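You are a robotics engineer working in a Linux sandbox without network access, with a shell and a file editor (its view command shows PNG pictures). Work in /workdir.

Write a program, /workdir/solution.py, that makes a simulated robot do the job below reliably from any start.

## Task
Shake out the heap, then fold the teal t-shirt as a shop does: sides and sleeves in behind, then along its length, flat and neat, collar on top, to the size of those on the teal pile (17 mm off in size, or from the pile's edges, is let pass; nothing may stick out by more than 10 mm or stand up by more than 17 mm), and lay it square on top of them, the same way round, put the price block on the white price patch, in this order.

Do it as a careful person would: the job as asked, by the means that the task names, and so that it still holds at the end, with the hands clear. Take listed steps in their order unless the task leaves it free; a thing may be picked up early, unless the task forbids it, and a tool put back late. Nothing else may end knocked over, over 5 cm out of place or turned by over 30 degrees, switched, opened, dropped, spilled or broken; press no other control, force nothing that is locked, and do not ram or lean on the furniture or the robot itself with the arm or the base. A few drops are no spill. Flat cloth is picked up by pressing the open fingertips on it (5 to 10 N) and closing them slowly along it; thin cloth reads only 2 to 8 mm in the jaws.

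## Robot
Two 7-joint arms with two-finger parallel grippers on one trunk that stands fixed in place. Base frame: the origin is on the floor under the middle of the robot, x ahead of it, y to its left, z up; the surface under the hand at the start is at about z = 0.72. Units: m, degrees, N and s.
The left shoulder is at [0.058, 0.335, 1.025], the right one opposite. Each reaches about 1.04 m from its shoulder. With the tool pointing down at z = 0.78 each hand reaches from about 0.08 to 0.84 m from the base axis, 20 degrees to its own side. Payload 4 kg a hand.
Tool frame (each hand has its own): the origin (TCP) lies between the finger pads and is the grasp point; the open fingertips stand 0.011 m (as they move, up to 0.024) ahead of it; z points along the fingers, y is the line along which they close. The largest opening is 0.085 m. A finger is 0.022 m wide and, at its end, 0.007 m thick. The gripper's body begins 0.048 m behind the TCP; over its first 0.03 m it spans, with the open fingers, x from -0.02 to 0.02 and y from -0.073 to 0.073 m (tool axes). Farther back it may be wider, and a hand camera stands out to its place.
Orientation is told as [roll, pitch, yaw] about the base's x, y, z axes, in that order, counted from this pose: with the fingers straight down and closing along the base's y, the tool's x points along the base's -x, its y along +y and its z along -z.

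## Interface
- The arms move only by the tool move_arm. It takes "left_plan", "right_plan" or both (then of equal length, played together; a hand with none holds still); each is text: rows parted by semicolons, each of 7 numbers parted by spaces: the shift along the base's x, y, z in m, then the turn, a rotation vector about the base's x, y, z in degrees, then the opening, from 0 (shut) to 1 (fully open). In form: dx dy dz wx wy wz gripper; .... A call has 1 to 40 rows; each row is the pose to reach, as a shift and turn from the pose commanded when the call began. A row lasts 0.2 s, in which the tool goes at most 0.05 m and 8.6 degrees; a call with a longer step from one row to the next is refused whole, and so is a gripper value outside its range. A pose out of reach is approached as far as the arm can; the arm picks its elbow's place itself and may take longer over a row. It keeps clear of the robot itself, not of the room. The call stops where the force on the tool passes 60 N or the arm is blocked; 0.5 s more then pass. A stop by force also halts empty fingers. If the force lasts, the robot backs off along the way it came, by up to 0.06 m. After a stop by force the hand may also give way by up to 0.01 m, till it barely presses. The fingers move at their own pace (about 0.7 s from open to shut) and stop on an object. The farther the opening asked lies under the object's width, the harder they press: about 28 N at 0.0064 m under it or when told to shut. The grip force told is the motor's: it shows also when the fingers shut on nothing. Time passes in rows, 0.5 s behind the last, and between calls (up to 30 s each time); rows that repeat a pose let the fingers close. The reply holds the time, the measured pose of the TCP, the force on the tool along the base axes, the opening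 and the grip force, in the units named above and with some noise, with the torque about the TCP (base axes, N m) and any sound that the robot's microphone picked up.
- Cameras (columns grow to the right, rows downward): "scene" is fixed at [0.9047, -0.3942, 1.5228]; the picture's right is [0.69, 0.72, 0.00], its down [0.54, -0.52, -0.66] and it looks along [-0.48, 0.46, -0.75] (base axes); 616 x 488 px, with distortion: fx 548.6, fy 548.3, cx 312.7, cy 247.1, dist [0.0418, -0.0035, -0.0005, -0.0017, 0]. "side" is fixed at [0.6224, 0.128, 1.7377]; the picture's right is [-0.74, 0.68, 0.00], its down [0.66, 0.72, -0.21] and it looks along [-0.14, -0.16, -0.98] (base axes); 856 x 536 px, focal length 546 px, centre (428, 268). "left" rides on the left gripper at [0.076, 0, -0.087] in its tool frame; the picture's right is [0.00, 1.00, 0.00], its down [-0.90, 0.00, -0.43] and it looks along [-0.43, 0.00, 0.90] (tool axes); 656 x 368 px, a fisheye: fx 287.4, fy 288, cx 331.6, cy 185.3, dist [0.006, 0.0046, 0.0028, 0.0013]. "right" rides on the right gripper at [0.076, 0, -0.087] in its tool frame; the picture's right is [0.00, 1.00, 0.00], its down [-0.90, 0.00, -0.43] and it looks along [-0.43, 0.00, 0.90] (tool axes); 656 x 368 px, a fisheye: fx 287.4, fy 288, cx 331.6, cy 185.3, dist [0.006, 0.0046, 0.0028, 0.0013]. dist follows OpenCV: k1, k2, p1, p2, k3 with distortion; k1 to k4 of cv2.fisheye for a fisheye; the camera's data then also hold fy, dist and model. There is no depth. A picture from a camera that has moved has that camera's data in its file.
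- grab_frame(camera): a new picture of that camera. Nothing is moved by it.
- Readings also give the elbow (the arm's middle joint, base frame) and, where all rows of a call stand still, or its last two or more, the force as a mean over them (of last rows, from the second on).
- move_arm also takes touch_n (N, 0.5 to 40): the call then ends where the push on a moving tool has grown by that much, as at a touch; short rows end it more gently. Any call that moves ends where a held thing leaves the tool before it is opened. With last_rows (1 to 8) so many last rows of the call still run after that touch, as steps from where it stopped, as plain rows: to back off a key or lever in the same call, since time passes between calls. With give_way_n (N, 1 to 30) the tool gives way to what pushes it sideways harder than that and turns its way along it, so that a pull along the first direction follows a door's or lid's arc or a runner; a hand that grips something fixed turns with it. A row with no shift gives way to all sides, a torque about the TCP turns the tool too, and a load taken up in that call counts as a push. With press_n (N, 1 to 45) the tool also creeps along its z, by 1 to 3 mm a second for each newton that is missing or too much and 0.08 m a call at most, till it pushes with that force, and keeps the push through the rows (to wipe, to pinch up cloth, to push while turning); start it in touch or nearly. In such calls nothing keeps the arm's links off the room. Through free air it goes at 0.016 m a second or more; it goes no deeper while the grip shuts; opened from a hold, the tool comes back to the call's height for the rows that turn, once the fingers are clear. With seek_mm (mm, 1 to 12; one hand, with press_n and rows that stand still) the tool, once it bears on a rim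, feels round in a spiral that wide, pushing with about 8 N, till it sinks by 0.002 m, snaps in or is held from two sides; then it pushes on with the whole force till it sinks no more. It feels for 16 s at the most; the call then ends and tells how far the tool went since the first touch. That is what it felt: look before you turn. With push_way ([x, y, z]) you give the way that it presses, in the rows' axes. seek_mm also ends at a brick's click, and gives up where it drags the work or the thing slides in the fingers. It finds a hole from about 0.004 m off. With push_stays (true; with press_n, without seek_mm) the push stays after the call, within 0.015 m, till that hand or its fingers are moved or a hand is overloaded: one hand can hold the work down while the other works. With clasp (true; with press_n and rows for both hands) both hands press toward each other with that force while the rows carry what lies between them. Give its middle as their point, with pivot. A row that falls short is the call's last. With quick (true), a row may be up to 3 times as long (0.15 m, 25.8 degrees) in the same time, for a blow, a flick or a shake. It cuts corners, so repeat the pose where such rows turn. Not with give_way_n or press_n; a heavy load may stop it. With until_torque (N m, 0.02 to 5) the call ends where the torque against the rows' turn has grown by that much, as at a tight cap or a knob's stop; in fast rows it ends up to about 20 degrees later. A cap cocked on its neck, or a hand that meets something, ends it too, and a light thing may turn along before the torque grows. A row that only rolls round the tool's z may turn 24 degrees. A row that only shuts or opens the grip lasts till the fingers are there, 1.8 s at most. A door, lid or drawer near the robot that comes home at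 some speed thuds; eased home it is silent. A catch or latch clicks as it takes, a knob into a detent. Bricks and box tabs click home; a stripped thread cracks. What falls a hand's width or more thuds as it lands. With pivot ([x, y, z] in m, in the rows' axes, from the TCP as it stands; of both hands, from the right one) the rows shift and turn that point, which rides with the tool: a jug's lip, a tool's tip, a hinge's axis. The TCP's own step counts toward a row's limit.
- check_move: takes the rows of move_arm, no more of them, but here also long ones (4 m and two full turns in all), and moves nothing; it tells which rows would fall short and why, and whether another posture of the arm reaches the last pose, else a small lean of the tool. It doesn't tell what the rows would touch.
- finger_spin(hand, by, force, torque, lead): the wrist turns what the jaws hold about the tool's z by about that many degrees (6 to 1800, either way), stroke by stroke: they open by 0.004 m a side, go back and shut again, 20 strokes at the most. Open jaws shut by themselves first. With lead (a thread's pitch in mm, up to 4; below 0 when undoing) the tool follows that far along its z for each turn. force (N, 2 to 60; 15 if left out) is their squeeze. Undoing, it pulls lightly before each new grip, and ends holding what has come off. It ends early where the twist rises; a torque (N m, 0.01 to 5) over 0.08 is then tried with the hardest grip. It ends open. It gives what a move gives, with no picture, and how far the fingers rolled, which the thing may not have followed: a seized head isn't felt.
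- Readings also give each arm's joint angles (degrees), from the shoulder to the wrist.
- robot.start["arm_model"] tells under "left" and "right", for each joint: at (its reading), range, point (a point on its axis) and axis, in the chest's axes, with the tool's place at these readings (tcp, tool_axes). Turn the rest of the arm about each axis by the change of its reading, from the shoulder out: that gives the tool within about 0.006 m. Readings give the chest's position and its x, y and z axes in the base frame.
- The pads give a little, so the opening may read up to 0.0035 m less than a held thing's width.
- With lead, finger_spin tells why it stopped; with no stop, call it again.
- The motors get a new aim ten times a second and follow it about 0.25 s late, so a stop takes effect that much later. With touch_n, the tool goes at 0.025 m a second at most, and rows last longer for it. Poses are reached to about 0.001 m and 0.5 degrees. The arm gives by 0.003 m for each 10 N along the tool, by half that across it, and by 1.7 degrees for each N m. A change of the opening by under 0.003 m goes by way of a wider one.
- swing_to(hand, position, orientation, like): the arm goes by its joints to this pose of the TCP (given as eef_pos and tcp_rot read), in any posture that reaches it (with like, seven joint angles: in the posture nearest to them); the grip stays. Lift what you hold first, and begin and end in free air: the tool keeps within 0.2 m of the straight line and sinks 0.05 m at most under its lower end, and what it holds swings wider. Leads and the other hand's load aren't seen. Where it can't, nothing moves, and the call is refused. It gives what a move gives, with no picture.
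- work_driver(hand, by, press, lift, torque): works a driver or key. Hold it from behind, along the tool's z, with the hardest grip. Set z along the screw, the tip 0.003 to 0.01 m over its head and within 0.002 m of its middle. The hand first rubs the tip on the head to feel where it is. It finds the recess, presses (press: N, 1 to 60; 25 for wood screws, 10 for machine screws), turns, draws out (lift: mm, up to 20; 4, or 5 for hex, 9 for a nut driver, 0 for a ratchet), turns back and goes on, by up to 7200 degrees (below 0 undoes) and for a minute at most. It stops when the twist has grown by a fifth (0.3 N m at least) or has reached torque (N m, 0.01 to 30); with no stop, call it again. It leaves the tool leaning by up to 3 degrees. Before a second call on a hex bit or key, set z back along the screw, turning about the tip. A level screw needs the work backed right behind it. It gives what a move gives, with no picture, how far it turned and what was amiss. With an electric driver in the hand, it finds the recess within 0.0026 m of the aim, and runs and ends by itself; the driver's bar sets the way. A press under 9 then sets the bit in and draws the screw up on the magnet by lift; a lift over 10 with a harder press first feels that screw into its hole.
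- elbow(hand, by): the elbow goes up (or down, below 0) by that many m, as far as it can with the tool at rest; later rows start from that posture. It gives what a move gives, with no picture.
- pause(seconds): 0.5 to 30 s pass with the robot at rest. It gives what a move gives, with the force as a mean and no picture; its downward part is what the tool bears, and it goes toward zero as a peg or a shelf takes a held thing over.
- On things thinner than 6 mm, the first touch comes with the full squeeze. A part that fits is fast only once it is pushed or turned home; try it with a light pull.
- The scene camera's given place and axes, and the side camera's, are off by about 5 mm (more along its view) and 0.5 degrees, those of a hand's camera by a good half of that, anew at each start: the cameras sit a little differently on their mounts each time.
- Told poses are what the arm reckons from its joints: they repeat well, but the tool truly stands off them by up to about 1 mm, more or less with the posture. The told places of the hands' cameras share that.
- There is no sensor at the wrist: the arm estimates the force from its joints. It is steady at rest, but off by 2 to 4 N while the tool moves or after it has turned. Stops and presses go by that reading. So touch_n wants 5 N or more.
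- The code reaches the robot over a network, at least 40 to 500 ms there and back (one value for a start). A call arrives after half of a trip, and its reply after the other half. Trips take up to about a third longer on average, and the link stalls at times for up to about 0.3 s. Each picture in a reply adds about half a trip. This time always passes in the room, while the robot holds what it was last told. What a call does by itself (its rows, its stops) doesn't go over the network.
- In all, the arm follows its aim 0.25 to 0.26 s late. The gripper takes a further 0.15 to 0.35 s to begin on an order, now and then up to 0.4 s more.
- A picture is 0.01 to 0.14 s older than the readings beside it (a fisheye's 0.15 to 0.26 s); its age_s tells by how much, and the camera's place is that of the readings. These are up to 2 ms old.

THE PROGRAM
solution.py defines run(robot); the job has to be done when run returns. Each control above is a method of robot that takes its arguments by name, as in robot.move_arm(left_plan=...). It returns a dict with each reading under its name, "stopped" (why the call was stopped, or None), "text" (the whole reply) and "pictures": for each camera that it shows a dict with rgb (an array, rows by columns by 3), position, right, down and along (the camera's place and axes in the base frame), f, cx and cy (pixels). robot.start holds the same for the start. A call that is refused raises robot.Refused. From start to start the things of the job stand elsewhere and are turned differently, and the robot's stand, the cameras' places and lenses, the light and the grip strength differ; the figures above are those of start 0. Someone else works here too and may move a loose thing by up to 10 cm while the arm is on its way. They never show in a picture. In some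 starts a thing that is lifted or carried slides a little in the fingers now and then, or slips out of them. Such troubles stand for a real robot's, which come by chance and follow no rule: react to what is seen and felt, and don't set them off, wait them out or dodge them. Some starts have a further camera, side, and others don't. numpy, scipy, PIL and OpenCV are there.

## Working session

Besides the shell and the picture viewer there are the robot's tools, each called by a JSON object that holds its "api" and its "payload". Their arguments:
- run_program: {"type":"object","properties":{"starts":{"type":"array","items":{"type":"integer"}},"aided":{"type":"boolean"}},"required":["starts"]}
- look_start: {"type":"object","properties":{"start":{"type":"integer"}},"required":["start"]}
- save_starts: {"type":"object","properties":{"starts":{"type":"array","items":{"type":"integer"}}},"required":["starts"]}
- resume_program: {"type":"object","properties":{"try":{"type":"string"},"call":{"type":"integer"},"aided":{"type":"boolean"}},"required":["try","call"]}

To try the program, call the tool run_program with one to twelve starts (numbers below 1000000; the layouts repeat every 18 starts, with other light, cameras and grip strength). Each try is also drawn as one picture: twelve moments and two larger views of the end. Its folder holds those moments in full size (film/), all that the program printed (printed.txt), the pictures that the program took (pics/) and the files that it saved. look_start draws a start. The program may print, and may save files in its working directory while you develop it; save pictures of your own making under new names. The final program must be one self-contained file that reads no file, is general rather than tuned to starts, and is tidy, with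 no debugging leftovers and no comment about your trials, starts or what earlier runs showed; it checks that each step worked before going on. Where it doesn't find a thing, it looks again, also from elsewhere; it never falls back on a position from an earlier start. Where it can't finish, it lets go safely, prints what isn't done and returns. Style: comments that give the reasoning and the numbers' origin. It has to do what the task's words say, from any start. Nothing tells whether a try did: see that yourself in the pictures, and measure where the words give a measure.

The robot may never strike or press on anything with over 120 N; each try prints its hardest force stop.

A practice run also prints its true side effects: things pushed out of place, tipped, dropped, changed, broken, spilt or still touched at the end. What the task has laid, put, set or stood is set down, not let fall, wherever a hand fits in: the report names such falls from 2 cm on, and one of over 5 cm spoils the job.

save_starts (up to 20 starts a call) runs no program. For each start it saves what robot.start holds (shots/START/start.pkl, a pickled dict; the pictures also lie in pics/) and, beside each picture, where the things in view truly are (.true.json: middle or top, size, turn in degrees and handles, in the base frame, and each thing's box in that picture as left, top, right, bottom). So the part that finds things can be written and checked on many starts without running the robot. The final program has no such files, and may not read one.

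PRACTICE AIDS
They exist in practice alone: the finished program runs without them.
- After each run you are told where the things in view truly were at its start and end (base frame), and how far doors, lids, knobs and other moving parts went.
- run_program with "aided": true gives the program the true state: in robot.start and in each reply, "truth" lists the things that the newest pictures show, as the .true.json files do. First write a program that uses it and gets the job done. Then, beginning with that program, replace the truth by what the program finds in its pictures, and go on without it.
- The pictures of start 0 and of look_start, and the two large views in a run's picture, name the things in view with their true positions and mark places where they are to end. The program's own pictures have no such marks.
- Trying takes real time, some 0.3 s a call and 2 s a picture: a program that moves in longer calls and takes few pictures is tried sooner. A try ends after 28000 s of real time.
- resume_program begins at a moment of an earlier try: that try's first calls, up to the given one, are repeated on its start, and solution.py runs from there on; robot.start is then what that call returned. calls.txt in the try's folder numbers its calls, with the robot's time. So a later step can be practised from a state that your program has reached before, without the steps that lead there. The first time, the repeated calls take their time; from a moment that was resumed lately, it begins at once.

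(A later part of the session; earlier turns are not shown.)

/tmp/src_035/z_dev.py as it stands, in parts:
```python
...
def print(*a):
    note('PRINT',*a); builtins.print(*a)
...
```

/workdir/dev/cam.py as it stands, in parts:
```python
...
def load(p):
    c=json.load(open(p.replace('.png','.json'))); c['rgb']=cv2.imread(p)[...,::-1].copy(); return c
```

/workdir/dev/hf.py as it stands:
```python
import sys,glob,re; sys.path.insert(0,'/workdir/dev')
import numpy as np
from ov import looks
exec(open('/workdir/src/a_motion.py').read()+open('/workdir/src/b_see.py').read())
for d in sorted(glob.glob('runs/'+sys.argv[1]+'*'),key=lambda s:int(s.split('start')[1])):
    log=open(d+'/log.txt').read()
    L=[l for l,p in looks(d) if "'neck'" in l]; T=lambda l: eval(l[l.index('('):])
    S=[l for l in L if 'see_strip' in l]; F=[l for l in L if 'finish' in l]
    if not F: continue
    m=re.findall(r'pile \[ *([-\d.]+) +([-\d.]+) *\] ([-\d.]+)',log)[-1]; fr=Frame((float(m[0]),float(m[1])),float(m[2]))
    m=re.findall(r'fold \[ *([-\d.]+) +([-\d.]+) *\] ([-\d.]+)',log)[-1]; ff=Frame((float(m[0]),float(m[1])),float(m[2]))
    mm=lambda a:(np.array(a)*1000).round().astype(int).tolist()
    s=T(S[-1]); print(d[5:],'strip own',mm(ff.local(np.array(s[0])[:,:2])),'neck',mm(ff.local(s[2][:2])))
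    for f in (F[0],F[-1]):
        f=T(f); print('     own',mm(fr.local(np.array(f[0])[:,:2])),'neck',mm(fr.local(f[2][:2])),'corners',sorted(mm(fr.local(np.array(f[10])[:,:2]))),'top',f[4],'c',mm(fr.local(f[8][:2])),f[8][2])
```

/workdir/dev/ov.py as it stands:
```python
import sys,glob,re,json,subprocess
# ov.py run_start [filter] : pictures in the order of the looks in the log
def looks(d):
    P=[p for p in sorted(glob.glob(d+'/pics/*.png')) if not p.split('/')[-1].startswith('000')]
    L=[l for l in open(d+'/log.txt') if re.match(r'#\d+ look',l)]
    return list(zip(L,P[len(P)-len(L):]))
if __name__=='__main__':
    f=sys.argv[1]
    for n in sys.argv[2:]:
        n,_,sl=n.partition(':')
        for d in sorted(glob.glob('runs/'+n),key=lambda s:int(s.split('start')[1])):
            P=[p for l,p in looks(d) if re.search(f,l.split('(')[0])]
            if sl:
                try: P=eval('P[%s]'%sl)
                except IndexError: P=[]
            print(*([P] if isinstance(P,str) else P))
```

```bash
cd /workdir; sed -n 227,253p runs/037_start22/log.txt | cut -c1-330; cat runs/037_start22/printed.txt | head -40; python3 - <<'E'
import json,glob
for n in range(18):
    t=json.load(open(f'/workdir/shots/{n}/pics/000_scene.true.json'))['things']
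    print(n,[(o['name'][:12],o.get('centre') or o.get('top') or o.get('middle'),o.get('turn') or o.get('yaw') or o.get('turn_deg')) for o in t if o['name']!='teal t-shirt'])
print(t)
E
```

```text
#169 move_ persist/place_block/move_block real 2488 t 400.5  | l [0.565, 0.335, 1.055] w85.1 g0 F[-3, 1, 1] | r [0.579, 0.024, 0.776] w85.1 g0 F[1, 1, -1] @ ([0.1359, 0.333, 1.439], [1.5, 10.4, 3.2, 98.9, -2.0, 45.5, 2.8]) ([0.27, -0.0609, 1.2711], [53.1, 53.7, 26.4, 80.7, -19.0, 38.0, -25.2])
#170 move_ persist/place_block/move_block real 2489 t 402.1  | l [0.565, 0.336, 1.055] w85.1 g0 F[-3, 1, 0] | r [0.579, 0.024, 0.749] w85.1 g0 F[0, -1, 1] @ ([0.1359, 0.333, 1.439], [1.5, 10.4, 3.2, 98.9, -2.0, 45.5, 2.8]) ([0.2791, -0.0559, 1.257], [52.3, 56.1, 25.1, 81.3, -19.6, 34.9, -24.4])
#171 move_ persist/place_block/move_block real 2492 t 404.7  | l [0.565, 0.335, 1.055] w85.1 g0 F[-2, 1, 0] | r [0.58, 0.024, 0.751] w50.1 g20 F[-1, -2, 4] @ ([0.1359, 0.333, 1.439], [1.5, 10.4, 3.2, 98.9, -2.0, 45.5, 2.8]) ([0.279, -0.057, 1.259], [52.2, 55.9, 25.0, 81.3, -19.8, 35.0, -24.6])
#172 move_ persist/place_block/move_block real 2503 t 407.5 STOP stopped in row 10 (right hand): the held thing left the tool; the commanded pose is now the measured one | l [0.565, 0.336, 1.055] w85.1 g0 F[-1, 0, 1] | r [0.572, -0.202, 0.79] w28.0 g8 F[-10, 9, 15] @ ([0.138, 0.3328, 1.4382], [1.7, 10.6, 3.4, 98.5, -1.6, 46.1, 2
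t: 407.5
left_eef_pos: [0.5648, 0.3363, 1.0551]
left_tcp_rot: [0.0, 24.9, -179.9]
left_force: [-1.4, 0.1, 1.1]
left_moment: [0.19, -0.12, 0.15]
left_width: 0.0851
left_gripper_force: 0.1
left_joint angles: [1.7, 10.6, 3.4, 98.5, -1.6, 46.1, 2.2]
left_elbow: [0.138, 0.3328, 1.4382]
right_eef_pos: [0.
#173 move_ persist/place_block/move_block real 2505 t 408.4 STOP stopped in row 1 (right hand): the force on the tool changed by as much as was asked; the commanded pose now lies on the row's line, as far along as the tool got | l [0.565, 0.336, 1.055] w85.1 g0 F[-2, 0, 1] | r [0.574, -0.201, 0.8] w2.8 g14 F[-3, 3, 14] @ ([0.138
t: 408.4
left_eef_pos: [0.5647, 0.3355, 1.0551]
left_tcp_rot: [0.0, 24.9, -179.9]
left_force: [-1.5, -0.4, 0.8]
left_moment: [0.22, -0.2, 0.18]
left_width: 0.0851
left_gripper_force: 0.0
left_joint angles: [1.8, 10.6, 3.3, 98.5, -1.5, 46.1, 2.1]
left_elbow: [0.138, 0.3328, 1.4382]
right_eef_pos: [0.
#174 move_ persist/place_block/move_block real 2511 t 411.8  | l [0.565, 0.335, 1.055] w85.1 g0 F[-1, 0, 1] | r [0.573, -0.203, 0.913] w84.8 g0 F[0, 0, 0] @ ([0.138, 0.3328, 1.4382], [1.8, 10.6, 3.3, 98.5, -1.5, 46.1, 2.1]) ([0.2459, -0.2781, 1.399], [17.3, 27.2, 8.5, 99.8, -13.3, 38.2, 7.8])
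#175 move_ persist/place_block/find_block/search real 2512 t 413.0  | l [0.565, 0.335, 1.055] w85.1 g0 F[-2, 0, 1] | r [0.53, -0.243, 0.934] w84.8 g0 F[-1, 1, 1] @ ([0.138, 0.3328, 1.4382], [1.8, 10.6, 3.3, 98.5, -1.5, 46.1, 2.1]) ([0.1819, -0.272, 1.4228], [27.9, 18.4, 18.7, 111.8, -3.8, 31.1, -8.3])
Setback: the price block is not to be seen
Setback: the price block is not to be seen
Setback: the price block is not to be seen
Not done: the price block is not on its patch (3 tries have failed)
0 [('price block', [0.563, 0.337, 0.735], -105.0), ('white price ', [0.568, -0.25, 0.729], -90.0), ('market board', [0.703, -0.251, 0.724], -90.0), ('folded teal ', [0.751, -0.254, 0.76], -89.0), ('folded teal ', [0.749, -0.251, 0.739], -92.0)]
1 [('price block', [0.568, 0.35, 0.735], -78.0), ('white price ', [0.571, -0.207, 0.729], -96.0), ('market board', [0.706, -0.221, 0.724], -96.0), ('folded teal ', [0.753, -0.229, 0.76], -95.0), ('folded teal ', [0.751, -0.231, 0.739], -98.0)]
2 [('price block', [0.573, 0.375, 0.735], -108.0), ('white price ', [0.582, -0.236, 0.729], -85.0)]
3 [('price block', [0.546, 0.348, 0.735], -123.0), ('white price ', [0.595, -0.251, 0.729], -90.0)]
4 [('price block', [0.578, 0.353, 0.735], -88.0), ('white price ', [0.585, -0.243, 0.729], -84.0)]
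5 [('price block', [0.545, 0.363, 0.735], -73.0), ('white price ', [0.568, -0.249, 0.729], -89.0), ('market board', [0.703, -0.247, 0.724], -89.0), ('folded teal ', [0.751, -0.249, 0.76], -88.0), ('folded teal ', [0.75, -0.245, 0.739], -90.0)]
6 [('price block', [0.571, 0.395, 0.735], -76.0), ('white price ', [0.586, -0.215, 0.729], -97.0)]
7 [('price block', [0.576, 0.358, 0.735], -62.0), ('white price ', [0.571, -0.224, 0.729], -95.0), ('market board', [0.705, -0.237, 0.724], -95.0), ('folded teal ', [0.752, -0.244, 0.76], -94.0), ('folded teal ', [0.751, -0.245, 0.739], -97.0)]
8 [('price block', [0.535, 0.355, 0.735], -96.0), ('white price ', [0.597, -0.228, 0.729], -94.0), ('market board', [0.732, -0.237, 0.724], -94.0), ('folded teal ', [0.78, -0.243, 0.76], -92.0), ('folded teal ', [0.778, -0.242, 0.739], -95.0)]
9 [('price block', [0.533, 0.374, 0.735], -94.0), ('white price ', [0.569, -0.227, 0.729], -91.0)]
10 [('price block', [0.579, 0.379, 0.735], -62.0), ('white price ', [0.598, -0.244, 0.729], -85.0), ('market board', [0.732, -0.232, 0.724], -85.0), ('folded teal ', [0.78, -0.231, 0.76], -84.0), ('folded teal ', [0.78, -0.224, 0.739], -86.0)]
11 [('price block', [0.58, 0.37, 0.735], -100.0), ('white price ', [0.59, -0.242, 0.729], -88.0), ('market board', [0.725, -0.238, 0.724], -88.0)]
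12 [('price block', [0.568, 0.395, 0.735], -64.0), ('white price ', [0.57, -0.237, 0.729], -90.0), ('market board', [0.705, -0.235, 0.724], -90.0)]
13 [('price block', [0.543, 0.35, 0.735], -68.0), ('white price ', [0.581, -0.253, 0.729], -88.0), ('market board', [0.716, -0.249, 0.724], -88.0), ('folded teal ', [0.764, -0.25, 0.76], -87.0)]
14 [('price block', [0.532, 0.344, 0.735], -81.0), ('white price ', [0.599, -0.257, 0.729], -89.0), ('market board', [0.734, -0.256, 0.724], -89.0), ('folded teal ', [0.781, -0.258, 0.76], -88.0), ('folded teal ', [0.78, -0.254, 0.739], -91.0)]
15 [('price block', [0.536, 0.353, 0.735], -104.0), ('white price ', [0.589, -0.234, 0.729], -92.0)]
16 [('price block', [0.558, 0.383, 0.735], -85.0), ('white price ', [0.589, -0.218, 0.729], -93.0)]
17 [('price block', [0.561, 0.35, 0.735], -90.0), ('white price ', [0.57, -0.239, 0.729], -91.0), ('market board', [0.705, -0.241, 0.724], -91.0), ('folded teal ', [0.753, -0.245, 0.76], -90.0), ('folded teal ', [0.752, -0.242, 0.739], -92.0)]
[{'name': 'teal t-shirt', 'centre': [0.742, 0.15, 0.755], 'corners': [[0.748, 0.03, 0.731], [0.848, 0.121, 0.723], [0.743, 0.243, 0.727], [0.638, 0.159, 0.727]], 'top_z': 0.837, 'own_corners': [[0.749, 0.193, 0.721], [0.769, 0.143, 0.722], [0.752, 0.034, 0.721], [0.684, 0.189, 0.721]], 'lies_open': 0.18, 'neck': [0.741, 0.12, 0.777], 'box': [392, 259, 516, 400]}, {'name': 'price block', 'centre': [0.561, 0.35, 0.735], 'size': [0.05, 0.03, 0.03], 'yaw': -90.0, 'tilt': 0, 'foot_top_z': [0.72, 0.75], 'box': [399, 221, 426, 250]}, {'name': 'white price patch', 'top': [0.57, -0.239, 0.729], 'size': [0.09, 0.07], 'yaw': -91.0}, {'name': 'market board', 'centre': [0.705, -0.241, 0.724], 'size': [0.23, 0.36, 0.009], 'yaw': -91.0, 'tilt': 0, 'foot_top_z': [0.72, 0.729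], 'box': [122, 377, 384, 496]}, {'name': 'folded teal t-shirt', 'centre': [0.753, -0.245, 0.76], 'size': [0.189, 0.229, 0.021], 'yaw': -90.0, 'tilt': 0, 'foot_top_z': [0.75, 0.771], 'box': [177, 426, 380, 496]}, {'name': 'folded teal t-shirt', 'centre': [0.752, -0.242, 0.739], 'size': [0.189, 0.229, 0.021], 'yaw': -92.0, 'tilt': 0, 'foot_top_z': [0.727, 0.751]}]
```

View /workdir/runs/037_start28/film.png

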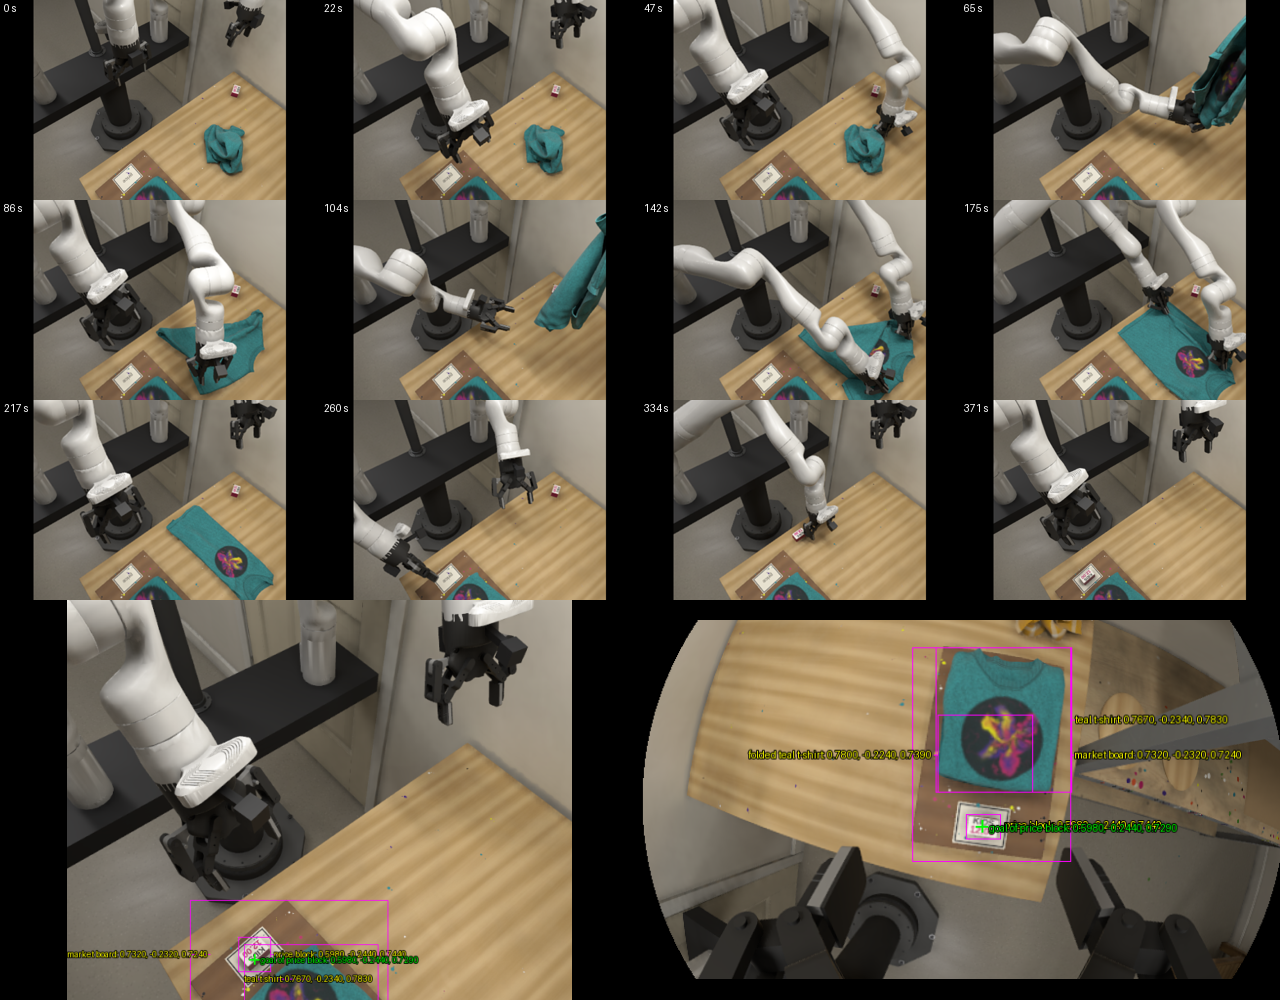

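```bash
cd /workdir; for d in runs/037_*; do echo "== $d"; grep -E "^(open\?|body|first|fold|packet|tuck|again|cross|PRINT|fit|span)" $d/log.txt | cut -c1-200 | head -40; done; python3 dev/hf.py 037
```

```text
== runs/037_start18
fit [ 0.613 -0.143] 59 0.52 False
span 0.458147027431031
fit [0.889 0.335] -115 0.39 False
span 0.49356223481760686
fit [0.642 0.371] -78 0.99 False
span 0.43950833427374647
fit [0.549 0.119] 1 0.42 False
span 0.4929479329475768
fit [0.623 0.371] -73 0.92 True
fit [ 0.793 -0.157] 100 0.55 False
span 0.4125436439461275
PRINT Setback: the right hand holds nothing
fit [ 0.776 -0.198] 107 0.46 False
span 0.4285477210168837
fit [0.518 0.116] 7 0.45 False
span 0.47404765875492294
fit [0.624 0.36 ] -78 0.93 True
open? [0.541 0.079] 4.4 0.432 [0.317 0.314 0.309] [ 0.168 -0.15 ]
body 0.88 [0.541 0.079] 4.4 0.432 0.269 [[158, -158], [157, -157], [153, -154], [177, -148], [151, -118]]
tuck [3.7, 3.7]
body 0.9 [0.549 0.05 ] 13.2 0.447 0.274 [[130, -118], [119, -124], [105, -133], [94, -147], [88, -128]]
first [0.089 0.081]
tuck [3.7, 1.9]
again [3.7, 3.7]
body 1.02 [0.546 0.075] 7.2 0.442 0.277 [[89, -98], [88, -86], [88, -80], [90, -78], [99, -78]]
fold [0.727 0.101] 9.6 0.044
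cross [5.9, 4.4]
packet [[4.0, 8.0], [0.0, -2.0]] [33. 34. 39. 46. 48.] 1.0 [(0.07, 1)] [[0.022, -0.026]]
packet [[3.0, 7.0], [-3.0, -1.0]] [30. 32. 35. 41. 41.] 0.99 [] []
== runs/037_start19
fit [ 0.534 -0.123] 55 0.52 False
PRINT Setback: the left hand holds nothing
fit [ 0.507 -0.078] 47 0.59 False
span 0.4427552145890709
fit [0.52  0.093] 10 0.8 False
span 0.4580192522844845
fit [0.443 0.079] 12 0.38 False
span 0.49546336038405664
fit [0.646 0.361] -79 0.9 False
span 0.4717158795086308
fit [0.493 0.099] 22 0.77 True
open? [0.526 0.143] -6.1 0.425 [0.313 0.312 0.3  ] [ 0.12  -0.176]
fit [0.526 0.125] -3 0.73 False
span 0.4841838578246142
fit [0.51  0.086] 23 0.86 True
open? [0.522 0.102] 1.2 0.445 [0.294 0.293 0.291] [ 0.201 -0.194]
body 0.92 [0.522 0.102] 1.2 0.445 0.271 [[148, -147], [146, -147], [144, -148], [212, -202], [161, -159]]
tuck [4.9, 3.5]
body 0.98 [0.526 0.077] 7.4 0.447 0.274 [[125, -117], [117, -123], [107, -130], [94, -227], [88, -155]]
first [0.094 0.098]
tuck [3.5, 2.9]
body 0.97 [0.516 0.116] -0.3 0.444 0.279 [[85, -91], [85, -86], [90, -82], [90, -76], [96, -73]]
fold [0.7   0.119] 2.3 0.046
cross [6.4, 6.4]
packet [[-0.0, 17.0], [3.0, -2.0]] [26. 27. 32. 35. 37.] 1.01 [(0.02, 1), (0.07, 1)] []
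packet [[2.0, 14.0], [1.0, -3.0]] [24. 25. 29. 34. 35.] 0.99 [(0.02, 1), (0.07, 1)] []
packet [[2.0, 11.0], [2.0, -3.0]] [25. 26. 30. 34. 35.] 1.0 [(0.02, 1), (0.07, 1)] []
packet [[2.0, 10.0], [2.0, -2.0]] [25. 25. 30. 34. 34.] 1.0 [(0.02, 1), (0.07, 1)] []
packet [[2.0, 10.0], [1.0, -3.0]] [25. 25. 30. 34. 35.] 1.0 [(0.02, 1), (0.07, 1)] []
PRINT Not done well: the shirt reaches 10 mm past the pile
== runs/037_start21
fit [ 0.615 -0.153] 60 0.55 False
span 0.46237018198659763
fit [0.88  0.338] -113 0.42 False
span 0.493772306568635
fit [0.631 0.362] -74 1.0 False
span 0.4929167259491816
fit [0.516 0.081] 19 0.85 True
open? [0.53  0.141] -6.1 0.435 [0.301 0.297 0.295] [ 0.164 -0.182]
body 0.83 [0.53  0.141] -6.1 0.435 0.277 [[149, -152], [149, -148], [147, -146], [163, -189], [124, -148]]
tuck [5.9, 2.6]
body 0.82 [0.534 0.11 ] 2.4 0.456 0.277 [[125, -116], [118, -121], [102, -128], [90, -210], [79, -138]]
first [0.074 0.074]
tuck [3.6, 2.6]
body 0.95 [0.535 0.141] -2.8 0.436 0.279 [[88, -94], [88, -87], [85, -87], [82, -88], [81, -97]]
fold [0.722 0.131] -4.9 0.045
cross [6.3, 5.9]
packet [[0.0, 21.0], [2.0, 4.0]] [17. 19. 24. 39. 42.] 0.93 [(-0.03, 1), (0.02, 1), (0.07, 1)] [[-0.08, 0.068], [-0.041, 0.065]]
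packet [[2.0, 16.0], [2.0, 4.0]] [16. 18. 22. 31. 36.] 0.94 [(-0.03, 1), (0.02, 1), (0.07, 1)] [[-0.083, 0.068], [-0.047, 0.062]]
packet [[2.0, 10.0], [2.0, 4.0]] [17. 19. 23. 30. 36.] 0.95 [(-0.03, 1), (0.02, 1), (0.07, 1)] [[-0.08, 0.068]]
packet [[2.0, 7.0], [1.0, 4.0]] [16. 17. 22. 29. 30.] 0.96 [] []
== runs/037_start22
fit [ 0.616 -0.142] 59 0.54 False
span 0.4563134632879196
fit [0.889 0.34 ] -118 0.42 False
span 0.306656720902652
fit [ 0.468 -0.083] 34 0.73 False
span 0.49098819566105384
fit [0.618 0.357] -65 1.0 True
open? [0.536 0.09 ] 2.5 0.433 [0.318 0.316 0.314] [ 0.156 -0.151]
body 0.88 [0.536 0.09 ] 2.5 0.433 0.272 [[159, -159], [158, -158], [156, -156], [157, -151], [142, -119]]
tuck [3.9, 3.9]
body 0.91 [0.543 0.061] 10.6 0.455 0.276 [[129, -119], [122, -126], [111, -135], [102, -145], [100, -118]]
first [0.097 0.084]
tuck [3.9, 3.6]
body 0.94 [0.532 0.099] 2.6 0.44 0.277 [[84, -95], [92, -88], [95, -78], [102, -71], [119, -68]]
fold [0.716 0.115] 8.7 0.047
cross [4.8, 5.9]
packet [[3.0, 15.0], [0.0, 6.0]] [19. 20. 29. 38. 39.] 1.03 [(0.02, 1), (0.07, 1)] [[0.027, -0.047], [-0.006, -0.065], [-0.03, 0.061]]
packet [[5.0, 6.0], [-1.0, 11.0]] [18. 19. 27. 33. 35.] 1.01 [(-0.03, -1), (0.02, -1), (0.07, -1)] []
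packet [[5.0, 6.0], [-2.0, 1.0]] [19. 21. 29. 36. 37.] 0.94 [] [[-0.024, -0.056], [0.036, -0.041]]
packet [[5.0, 6.0], [-2.0, 4.0]] [18. 20. 27. 32. 33.] 0.96 [] []
PRINT Setback: the price block is not to be seen
PRINT Setback: the price block is not to be seen
PRINT Setback: the price block is not to be seen
PRINT Not done: the price block is not on its patch (3 tries have failed)
== runs/037_start23
fit [ 0.493 -0.088] 45 0.54 False
span 0.4718977899036842
fit [0.479 0.105] 13 1.0 False
span 0.4850534287539024
fit [0.52  0.084] 17 0.97 True
open? [0.534 0.103] -0.6 0.436 [0.312 0.312 0.311] [ 0.163 -0.151]
body 0.89 [0.534 0.103] -0.6 0.436 0.264 [[157, -155], [155, -157], [155, -157], [162, -151], [133, -127]]
tuck [3.2, 3.2]
body 0.96 [0.533 0.072] 5.8 0.453 0.27 [[124, -114], [117, -123], [107, -134], [94, -142], [92, -129]]
first [0.091 0.091]
tuck [3.2, 1.9]
again [3.2, 3.8]
body 0.98 [0.524 0.111] -1.2 0.435 0.278 [[87, -93], [88, -86], [89, -82], [84, -80], [95, -77]]
fold [0.714 0.109] 0.8 0.046
cross [5.1, 6.4]
packet [[3.0, 7.0], [2.0, 3.0]] [21. 22. 27. 37. 37.] 0.96 [(0.02, 1), (0.07, 1)] [[-0.011, 0.067], [0.025, 0.052]]
packet [[3.0, 8.0], [1.0, 3.0]] [18. 19. 22. 30. 31.] 0.95 [(0.02, 1), (0.07, 1)] [[-0.008, 0.055]]
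packet [[4.0, 5.0], [0.0, 3.0]] [18. 20. 22. 29. 30.] 0.95 [] []
== runs/037_start24
fit [0.505 0.354] -42 0.44 False
span 0.4551483612346282
fit [0.508 0.045] 28 0.93 False
span 0.48124575905074435
fit [0.51  0.076] 19 0.93 True
open? [0.518 0.13 ] -5.2 0.432 [0.308 0.304 0.297] [ 0.153 -0.168]
body 0.93 [0.518 0.13 ] -5.2 0.432 0.284 [[153, -155], [152, -151], [147, -146], [151, -177], [143, -138]]
tuck [3.6, 3.6]
body 0.97 [0.514 0.1  ] 1.1 0.424 0.289 [[128, -112], [115, -115], [104, -118], [88, -189], [83, -134]]
first [0.092 0.103]
tuck [3.6, 2.9]
body 0.97 [0.524 0.128] -6.5 0.438 0.286 [[89, -95], [87, -86], [86, -83], [83, -78], [79, -87]]
fold [0.707 0.11 ] -8.1 0.044
cross [6.0, 4.8]
packet [[-1.0, -0.0], [6.0, -4.0]] [29. 30. 43. 50. 51.] 1.11 [] [[0.011, 0.04]]
packet [[3.0, 3.0], [2.0, -3.0]] [28. 31. 37. 44. 45.] 1.02 [] [[-0.001, 0.034]]
packet [[3.0, 4.0], [1.0, -4.0]] [27. 31. 37. 44. 45.] 1.02 [] [[-0.028, 0.019], [0.023, 0.037]]
packet [[3.0, 5.0], [1.0, -4.0]] [27. 30. 36. 42. 43.] 1.02 [] []
== runs/037_start28
fit [ 0.505 -0.111] 50 0.54 False
span 0.4613857240827716
fit [0.458 0.087] 15 1.0 False
span 0.4788607868536143
fit [0.515 0.068] 18 1.0 True
open? [0.531 0.101] 0.0 0.436 [0.317 0.317 0.315] [ 0.161 -0.152]
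body 0.93 [0.531 0.101] 0.0 0.436 0.265 [[159, -158], [158, -159], [154, -160], [160, -151], [146, -133]]
tuck [3.0, 3.0]
body 0.97 [0.536 0.066] 8.2 0.459 0.268 [[126, -115], [117, -124], [105, -133], [92, -144], [89, -131]]
first [0.09  0.082]
tuck [4.2, 4.2]
body 1.0 [0.539 0.1  ] 1.4 0.442 0.266 [[89, -95], [90, -87], [91, -84], [89, -83], [89, -81]]
fold [0.725 0.108] 1.6 0.048
cross [6.1, 6.1]
packet [[-9.0, -0.0], [0.0, 1.0]] [30. 31. 39. 45. 45.] 1.03 [] []
packet [[-8.0, -2.0], [0.0, 4.0]] [26. 29. 34. 39. 39.] 1.04 [] []
== runs/037_start29
fit [ 0.728 -0.178] 80 0.46 False
span 0.45900719641625126
fit [0.469 0.079] 18 0.75 False
span 0.4813299168580206
fit [0.503 0.082] 15 0.96 True
open? [0.523 0.081] 2.6 0.438 [0.31  0.309 0.308] [ 0.204 -0.151]
body 0.98 [0.523 0.081] 2.6 0.438 0.272 [[156, -154], [154, -155], [151, -156], [209, -150], [181, -133]]
tuck [4.0, 3.2]
body 1.03 [0.524 0.056] 8.5 0.456 0.278 [[127, -117], [120, -123], [111, -131], [98, -144], [93, -131]]
first [0.083 0.085]
tuck [3.6, 4.0]
body 0.91 [0.516 0.096] 0.1 0.426 0.28 [[84, -94], [88, -87], [93, -79], [93, -68], [97, -68]]
fold [0.708 0.106] 2.3 0.046
cross [5.2, 5.9]
packet [[1.0, 12.0], [-2.0, 3.0]] [16. 17. 22. 28. 31.] 0.95 [(0.02, 1), (0.07, 1)] [[-0.022, 0.065]]
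packet [[2.0, 10.0], [-4.0, 6.0]] [16. 17. 20. 24. 25.] 0.94 [(0.02, 1), (0.07, 1)] []
packet [[2.0, 6.0], [-4.0, 6.0]] [16. 16. 20. 23. 24.] 0.95 [] []
== runs/037_start30
fit [ 0.499 -0.09 ] 45 0.52 False
span 0.47920912677031646
fit [0.473 0.112] 12 1.0 False
span 0.48335251981909455
fit [0.378 0.284] -25 0.42 False
span 0.4054931080825806
fit [0.544 0.164] -11 0.51 False
span 0.5035319397201361
fit [0.626 0.35 ] -66 1.0 True
open? [0.538 0.071] 4.5 0.434 [0.317 0.314 0.312] [ 0.152 -0.148]
body 0.9 [0.538 0.071] 4.5 0.434 0.274 [[159, -158], [157, -157], [156, -155], [152, -146], [136, -117]]
tuck [3.2, 2.8]
body 0.94 [0.545 0.035] 12.2 0.45 0.277 [[128, -116], [120, -123], [109, -133], [96, -138], [97, -123]]
first [0.097 0.084]
tuck [3.2, 2.3]
again [3.2, 3.7]
body 0.97 [0.542 0.064] 5.3 0.44 0.276 [[85, -97], [90, -86], [94, -81], [97, -74], [112, -69]]
fold [0.726 0.088] 10.0 0.047
cross [4.8, 3.7]
body 0.86 [0.531 0.06 ] 6.5 0.422 0.276 [[88, -96], [91, -88], [93, -76], [94, -78], [111, -70]]
fold [0.714 0.086] 10.5 0.046
cross [6.4, 7.1]
packet [[1.0, 8.0], [5.0, 5.0]] [23. 26. 31. 37. 66.] 1.0 [(0.02, 1), (0.07, 1)] [[0.063, -0.008], [0.039, -0.05]]
packet [[3.0, 6.0], [3.0, 6.0]] [20. 23. 27. 32. 34.] 0.98 [] []
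PRINT Setback: a move was stopped in row 9 (left hand): the held thing left the tool; the commanded pose is now the measured one
== runs/037_start32
fit [0.858 0.437] -116 0.46 False
span 0.47192944073728743
fit [0.463 0.081] 19 0.93 False
span 0.49636346705204937
fit [0.492 0.107] 12 1.0 True
open? [0.53  0.103] -0.3 0.437 [0.317 0.315 0.313] [ 0.167 -0.178]
body 0.87 [0.53  0.103] -0.3 0.437 0.271 [[158, -159], [158, -157], [158, -155], [164, -176], [141, -143]]
tuck [4.8, 2.9]
body 0.85 [0.536 0.06 ] 10.2 0.459 0.274 [[127, -115], [117, -122], [105, -132], [95, -160], [90, -135]]
first [0.089 0.069]
tuck [2.9, 4.3]
body 0.92 [0.526 0.096] 4.3 0.431 0.277 [[89, -92], [86, -85], [85, -84], [85, -81], [84, -87]]
fold [0.716 0.111] 4.0 0.045
cross [5.6, 4.3]
packet [[-1.0, -0.0], [-3.0, 8.0]] [14. 16. 22. 26. 27.] 0.94 [(0.02, -1), (0.07, -1)] []
packet [[-0.0, 3.0], [-5.0, 2.0]] [15. 16. 18. 22. 24.] 0.92 [] []
== runs/037_start33
fit [ 0.616 -0.146] 60 0.56 False
span 0.46775174159194277
PRINT Setback: the shirt is shorter than it should be
PRINT Setback: the shirt is shorter than it should be
PRINT Setback: the shirt is shorter than it should be
PRINT Setback: the shirt is shorter than it should be
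PRINT Setback: the shirt is shorter than it should be
PRINT Setback: the shirt is shorter than it should be
PRINT Setback: the shirt is shorter than it should be
PRINT Setback: the shirt is shorter than it should be
PRINT Setback: the shirt is shorter than it should be
PRINT Setback: the shirt is shorter than it should be
PRINT Setback: the shirt is shorter than it should be
PRINT Setback: the shirt is shorter than it should be
PRINT Setback: the shirt is shorter than it should be
PRINT Setback: the shirt is shorter than it should be
PRINT Setback: the shirt is shorter than it should be
PRINT Setback: the shirt is shorter than it should be
PRINT Setback: the shirt is shorter than it should be
PRINT Setback: the shirt is shorter than it should be
PRINT Setback: the shirt is shorter than it should be
PRINT Setback: the shirt is shorter than it should be
PRINT Not done: the shirt is not folded onto the pile, and the price block is not on its patch (20 tries have failed)
== runs/037_start34
fit [0.855 0.442] -117 0.45 False
span 0.4724879572788907
fit [0.457 0.08 ] 20 0.72 False
span 0.47843600858041185
fit [0.503 0.086] 15 0.99 True
open? [0.528 0.096] 0.9 0.432 [0.313 0.312 0.308] [ 0.153 -0.154]
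body 0.9 [0.528 0.096] 0.9 0.432 0.272 [[157, -156], [156, -156], [154, -153], [154, -152], [138, -126]]
tuck [4.7, 2.9]
body 0.95 [0.528 0.066] 7.4 0.453 0.278 [[131, -115], [119, -123], [110, -134], [100, -142], [92, -125]]
first [0.087 0.087]
tuck [2.9, 3.2]
body 0.95 [0.527 0.108] -0.6 0.431 0.282 [[85, -97], [87, -87], [89, -83], [89, -77], [94, -77]]
fold [0.717 0.109] 1.4 0.047
cross [5.0, 5.8]
packet [[0.0, 13.0], [-3.0, 1.0]] [17. 22. 29. 37. 38.] 1.01 [(0.02, 1), (0.07, 1)] [[0.031, 0.056]]
packet [[1.0, 10.0], [-2.0, 2.0]] [20. 21. 25. 29. 31.] 1.0 [(0.02, 1), (0.07, 1)] []
packet [[1.0, 6.0], [-2.0, 2.0]] [17. 19. 24. 30. 30.] 1.0 [] []
037_start18 strip own [[-203, 36], [-203, -31], [129, 54], [144, -42]] neck [211, -13]
     own [[90, 44], [91, -35], [41, 62], [44, -30]] neck [98, -4] corners [[-109, 78], [-98, -80], [81, 99], [102, -87]] top 0.806 c [-6, 1] 0.783
     own [[91, 45], [93, -36], [44, 59], [46, -30]] neck [100, -4] corners [[-109, -74], [-107, 82], [82, 98], [105, -87]] top 0.801 c [-6, 2] 0.782
037_start19 strip own [[-200, 43], [-191, -21], [144, 54], [128, -55]] neck [214, -17]
     own [[72, 48], [80, -27], [70, 62], [43, -29]] neck [101, 4] corners [[-110, 74], [-100, -89], [78, 108], [103, -85]] top 0.801 c [-6, -1] 0.783
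     own [[73, 50], [81, -26], [71, 61], [43, -28]] neck [104, 4] corners [[-111, 76], [-99, -90], [92, 87], [103, -87]] top 0.799 c [-5, 0] 0.782
037_start21 strip own [[-202, 29], [-201, -43], [139, 46], [133, -73]] neck [214, 8]
     own [[85, 37], [68, -42], [51, 41], [60, -35]] neck [102, 32] corners [[-108, 76], [-102, -86], [81, 117], [103, -81]] top 0.812 c [-6, 2] 0.782
     own [[85, 36], [69, -41], [52, 42], [60, -35]] neck [103, 33] corners [[-110, 78], [-101, -88], [78, 108], [103, -80]] top 0.802 c [-6, 3] 0.781
037_start22 strip own [[-185, 37], [-178, -7], [123, 54], [162, -21]] neck [215, -33]
     own [[74, 44], [79, -44], [39, 54], [71, -1]] neck [112, -20] corners [[-104, -82], [-95, 89], [95, 106], [110, -93]] top 0.805 c [-1, 1] 0.784
     own [[76, 39], [85, -42], [40, 50], [74, -4]] neck [115, -24] corners [[-101, -85], [-97, 87], [97, 101], [110, -95]] top 0.802 c [0, 0] 0.782
037_start23 strip own [[-194, 29], [-206, -32], [119, 42], [130, -53]] neck [213, -11]
     own [[76, 37], [82, -54], [21, 51], [31, -31]] neck [104, -4] corners [[-109, 82], [-100, -83], [90, 97], [103, -85]] top 0.807 c [-8, 1] 0.784
     own [[77, 37], [83, -55], [24, 50], [39, -30]] neck [108, -5] corners [[-110, 84], [-102, -83], [94, 89], [104, -86]] top 0.8 c [-7, 2] 0.782
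037_start24 strip own [[-196, 43], [-183, -38], [142, 50], [126, -27]] neck [216, 17]
     own [[58, 50], [63, -27], [42, 46], [52, -23]] neck [93, 27] corners [[-109, 79], [-99, -76], [99, -70], [104, 92]] top 0.811 c [-10, 5] 0.788
     own [[66, 49], [66, -30], [47, 47], [54, -22]] neck [103, 25] corners [[-103, 87], [-99, -75], [104, -73], [108, 97]] top 0.803 c [-7, 6] 0.783
037_start28 strip own [[-207, 20], [-216, -52], [119, 64], [118, -58]] neck [212, -3]
     own [[78, 23], [87, -39], [16, 59], [23, -47]] neck [89, 4] corners [[-112, -83], [-106, 86], [86, 88], [95, -82]] top 0.805 c [-14, -2] 0.786
     own [[83, 20], [90, -42], [20, 56], [24, -48]] neck [94, 1] corners [[-112, -84], [-106, 87], [91, 83], [95, -87]] top 0.8 c [-13, -3] 0.783
037_start29 strip own [[-193, -1], [-188, -47], [122, 62], [124, -45]] neck [208, -24]
     own [[81, 22], [87, -45], [49, 48], [59, -22]] neck [102, -18] corners [[-110, 75], [-102, -92], [89, 99], [103, -98]] top 0.807 c [-4, -4] 0.783
     own [[81, 20], [91, -48], [50, 46], [61, -24]] neck [107, -18] corners [[-109, 74], [-101, -94], [87, 94], [104, -102]] top 0.801 c [-3, -6] 0.781
037_start30 strip own [[-179, 40], [-194, -34], [117, 58], [155, -39]] neck [209, -18]
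     own [[60, 30], [66, -50], [44, 61], [47, -17]] neck [102, -15] corners [[-117, -67], [-109, 91], [92, 101], [116, -67]] top 0.804 c [-12, 4] 0.784
     own [[64, 29], [67, -52], [46, 60], [47, -17]] neck [106, -17] corners [[-116, -67], [-111, 92], [92, 100], [119, -69]] top 0.801 c [-11, 4] 0.782
037_start32 strip own [[-205, 20], [-206, -51], [123, 66], [131, -67]] neck [214, 0]
     own [[86, 24], [91, -52], [36, 53], [60, -34]] neck [100, -5] corners [[-100, 84], [-99, -81], [95, -97], [101, 91]] top 0.806 c [-4, 0] 0.784
     own [[90, 26], [93, -47], [37, 54], [61, -31]] neck [101, 0] corners [[-101, -84], [-94, 88], [93, -93], [100, 94]] top 0.798 c [-3, 1] 0.782
037_start34 strip own [[-196, 27], [-205, -35], [118, 42], [147, -49]] neck [212, -12]
     own [[78, 38], [84, -49], [36, 53], [64, -21]] neck [103, -8] corners [[-107, -83], [-105, 84], [85, 104], [101, -92]] top 0.806 c [-6, 1] 0.784
     own [[82, 35], [85, -50], [40, 53], [66, -24]] neck [105, -8] corners [[-108, 84], [-107, -84], [88, 98], [102, -96]] top 0.8 c [-5, 1] 0.782
```

```bash
cd /workdir; python3 dev/pm.py 037; cat dev/pm.py; cat dev/hf.py; cat dev/sl.sh; cat dev/stg.py; cat dev/tv.py
```

```text
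037_start18 ends [-115.  120.] edges [[87, -84], [89, -88], [97, -90], [100, -93], [101, -93]] W 194 print [-31. -13.] top ['0.801']
037_start19 ends [-118.  118.] edges [[88, -83], [90, -90], [101, -91], [104, -89], [96, -86]] W 196 print [-23. -11.] top ['0.799']
037_start21 ends [-116.  117.] edges [[84, -88], [93, -90], [100, -98], [100, -98], [95, -88]] W 198 print [-26.  11.] top ['0.802']
037_start22 ends [-114.  121.] edges [[85, -92], [87, -94], [97, -97], [100, -96], [99, -97]] W 198 print [-20. -24.] top ['0.802']
037_start23 ends [-115.  119.] edges [[88, -85], [92, -86], [97, -95], [99, -97], [96, -96]] W 196 print [-33.  -9.] top ['0.8']
037_start24 ends [-118.  119.] edges [[87, -87], [90, -89], [99, -90], [98, -90], [96, -87]] W 189 print [-15.  -1.] top ['0.803']
037_start28 ends [-117.  108.] edges [[89, -90], [89, -93], [92, -97], [90, -98], [87, -96]] W 190 print [-42.  -8.] top ['0.8']
037_start29 ends [-110.  117.] edges [[86, -86], [89, -88], [94, -97], [99, -99], [94, -99]] W 198 print [-25.  -6.] top ['0.801']
037_start30 ends [-119.  120.] edges [[91, -87], [90, -92], [96, -99], [101, -100], [100, -98]] W 201 print [-23. -13.] top ['0.801']
037_start32 ends [-109.  113.] edges [[85, -88], [85, -88], [93, -92], [97, -95], [96, -93]] W 191 print [-29.  -1.] top ['0.798']
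037_start34 ends [-112.  116.] edges [[86, -87], [88, -89], [93, -94], [99, -95], [97, -95]] W 194 print [-24.  -9.] top ['0.8']
import sys,glob,re,json; sys.path.insert(0,'/workdir/dev')
from cam import load
from ov import looks
exec(open('/workdir/src/a_motion.py').read()+open('/workdir/src/b_see.py').read())
# pm.py run... : the last stereo pair of each run in the pile's frame, with the pile's true outline (red) and 17 mm round it
o=[]
for a in sys.argv[1:]:
  a,_,k=a.partition(':')
  for d in sorted(glob.glob('runs/'+a+('' if 'start' in a else '*')),key=lambda s:int(s.split('start')[1])):
    log=open(d+'/log.txt').read()
    if 'fold_onto_pile' not in log and '/pat' not in log and ' pat' not in log: continue
    P=[p for l,p in looks(d) if 'finish' in l or 'meas' in l]; P=P[:len(P)+2*int(k or 0)][-2:]; pics=[load(p) for p in P]
    if len(P)<2: continue
    m=re.findall(r'pile \[ *([-\d.]+) +([-\d.]+) *\] ([-\d.]+)',log)[-1]; fr=Frame((float(m[0]),float(m[1])),float(m[2]))
    z=0.771+0.010; g=patch_of(fr,0.29,0.26)
    V=[sample(p,level(MAP,z)) for p in pics]; M=[max(teal_parts(v),key=lambda m:at_places(m*1.0,g).sum()) for v in V]; c=Cloth(V[0],M[0]&M[1]); rim=fr.local(c.rim)
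    top=re.findall(r"'top', ([\d.]+)",log)
    print(d[5:],'ends',(np.array([rim[:,0].min(),rim[:,0].max()])*1000).round(),'edges',[(c.edges(fr,x)*1000).round().astype(int).tolist() for x in (-0.08,-0.03,0.03,0.06,0.085)],'W',round(np.ptp(rim[:,1])*1000),'print',(fr.local(c.print_place)*1000).round() if c.print_share else '','top',top[-1:] )
    im=np.mean([sample(p,level(g,z+0.008)) for p in pics[:1]],0); im[:,:130]=sample(pics[1],level(g,z+0.008))[:,:130]; im=np.clip(im*150/np.median(im[...,1]),0,255).astype(np.uint8)[::-1,::-1,::-1].copy()
    cv2.rectangle(im,(130-94,145-114),(130+94,145+114),(0,0,255),1)
    H=relief(pics,g,np.arange(0.75,0.83,0.001))[::-1,::-1]-0.771; h=cv2.applyColorMap(np.clip((H+0.005)/0.055*255,0,255).astype(np.uint8),cv2.COLORMAP_TURBO); h[at_places(c.mask*1.0,g)[::-1,::-1]<0.5]=0
    im=cv2.resize(im,None,fx=1.25,fy=1.25,interpolation=cv2.INTER_CUBIC); h=cv2.resize(h,(150,167)); h=np.pad(h,((0,im.shape[0]-167),(0,0),(0,0))); cv2.putText(h,d[5:].replace('start',''),(2,200),0,0.55,(255,255,255)); o.append(np.hstack([im,h]))
n=min(4,len(o)); o+=[o[0]*0]*(-len(o)%n)
cv2.imwrite('/workdir/pics/m.png',np.vstack([np.hstack(o[i:i+n]) for i in range(0,len(o),n)]))
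import sys,glob,re; sys.path.insert(0,'/workdir/dev')
import numpy as np
from ov import looks
exec(open('/workdir/src/a_motion.py').read()+open('/workdir/src/b_see.py').read())
for d in sorted(glob.glob('runs/'+sys.argv[1]+'*'),key=lambda s:int(s.split('start')[1])):
    log=open(d+'/log.txt').read()
    L=[l for l,p in looks(d) if "'neck'" in l]; T=lambda l: eval(l[l.index('('):])
    S=[l for l in L if 'see_strip' in l]; F=[l for l in L if 'finish' in l]
    if not F: continue
    m=re.findall(r'pile \[ *([-\d.]+) +([-\d.]+) *\] ([-\d.]+)',log)[-1]; fr=Frame((float(m[0]),float(m[1])),float(m[2]))
    m=re.findall(r'fold \[ *([-\d.]+) +([-\d.]+) *\] ([-\d.]+)',log)[-1]; ff=Frame((float(m[0]),float(m[1])),float(m[2]))
    mm=lambda a:(np.array(a)*1000).round().astype(int).tolist()
    s=T(S[-1]); print(d[5:],'strip own',mm(ff.local(np.array(s[0])[:,:2])),'neck',mm(ff.local(s[2][:2])))
    for f in (F[0],F[-1]):
        f=T(f); print('     own',mm(fr.local(np.array(f[0])[:,:2])),'neck',mm(fr.local(f[2][:2])),'corners',sorted(mm(fr.local(np.array(f[10])[:,:2]))),'top',f[4],'c',mm(fr.local(f[8][:2])),f[8][2])
#!/bin/bash
# short log
for d in "$@"; do echo "== $d"; grep -av "^#" $d/log.txt | grep -av "^t:\|^left_\|^right_\|^  \|^Trace\|^tip\|^label\|^$" | cut -c1-170 | tr '\n' '|' | sed 's/|cloth/\ncloth/g; s/|body/\nbody/g' | sed -E 's/([0-9]\.[0-9]{3})[0-9]+/\1/g'; echo; done
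import sys,glob,re; sys.path.insert(0,'/workdir/dev')
from ov import looks
# stg.py run : open lay, after first tuck, strip
for d in sorted(glob.glob('runs/'+sys.argv[1]+'*'),key=lambda s:int(s.split('start')[1])):
    L=[(l,p) for l,p in looks(d) if 'see_shirt' in l]
    for i,(l,p) in enumerate(L):
        if 'fold_sides' in l and i+1<len(L): print(*[L[i+int(k)][1] for k in sys.argv[2:] or (-1,0,1)])
import sys,glob; sys.path.insert(0,'/workdir/dev')
from cam import *
# tv.py cols files...   (prefix r: raw)
o=[]; k=dict(x0=0.46,x1=1.02,y0=-0.15,y1=0.45,res=0.00125); cols=int(sys.argv[1])
for f in sys.argv[2:]:
    if f.startswith('r:'):
        im=cv2.imread(f[2:])[...,::-1]; h,w=im.shape[:2]; s=max(448/h,480/w)*0.85; im=cv2.resize(im,None,fx=s,fy=s,interpolation=cv2.INTER_CUBIC); x=(im.shape[1]-480)//2; im=im[:448,max(x,0):max(x,0)+480]; im=np.pad(im,((0,448-im.shape[0]),(0,480-im.shape[1]),(0,0))).copy()
    elif f.startswith('p:'):
        kk=dict(x0=0.6,x1=0.936,y0=-0.42,y1=-0.06,res=0.00075); im=grid(top(load(f[2:]),z=0.78,**kk),**kk)[:448,:480].copy()
    else: im=grid(top(load(f),z=0.725,**k),**k)[:448,:480].copy()
    cv2.putText(im,f.replace('runs/','').replace('pics/','').replace('.png',''),(60,440),0,0.45,(255,255,255)); o.append(im)
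o+=[o[0]*0]*(-len(o)%cols)
cv2.imwrite('/workdir/pics/m.png',np.vstack([np.hstack(o[i:i+cols]) for i in range(0,len(o),cols)])[...,::-1])
im=cv2.imread('/workdir/pics/m.png'); s=min(1,1900/im.shape[1],1300/im.shape[0]); cv2.imwrite('/workdir/pics/m.png',cv2.resize(im,None,fx=s,fy=s,interpolation=cv2.INTER_AREA))
```

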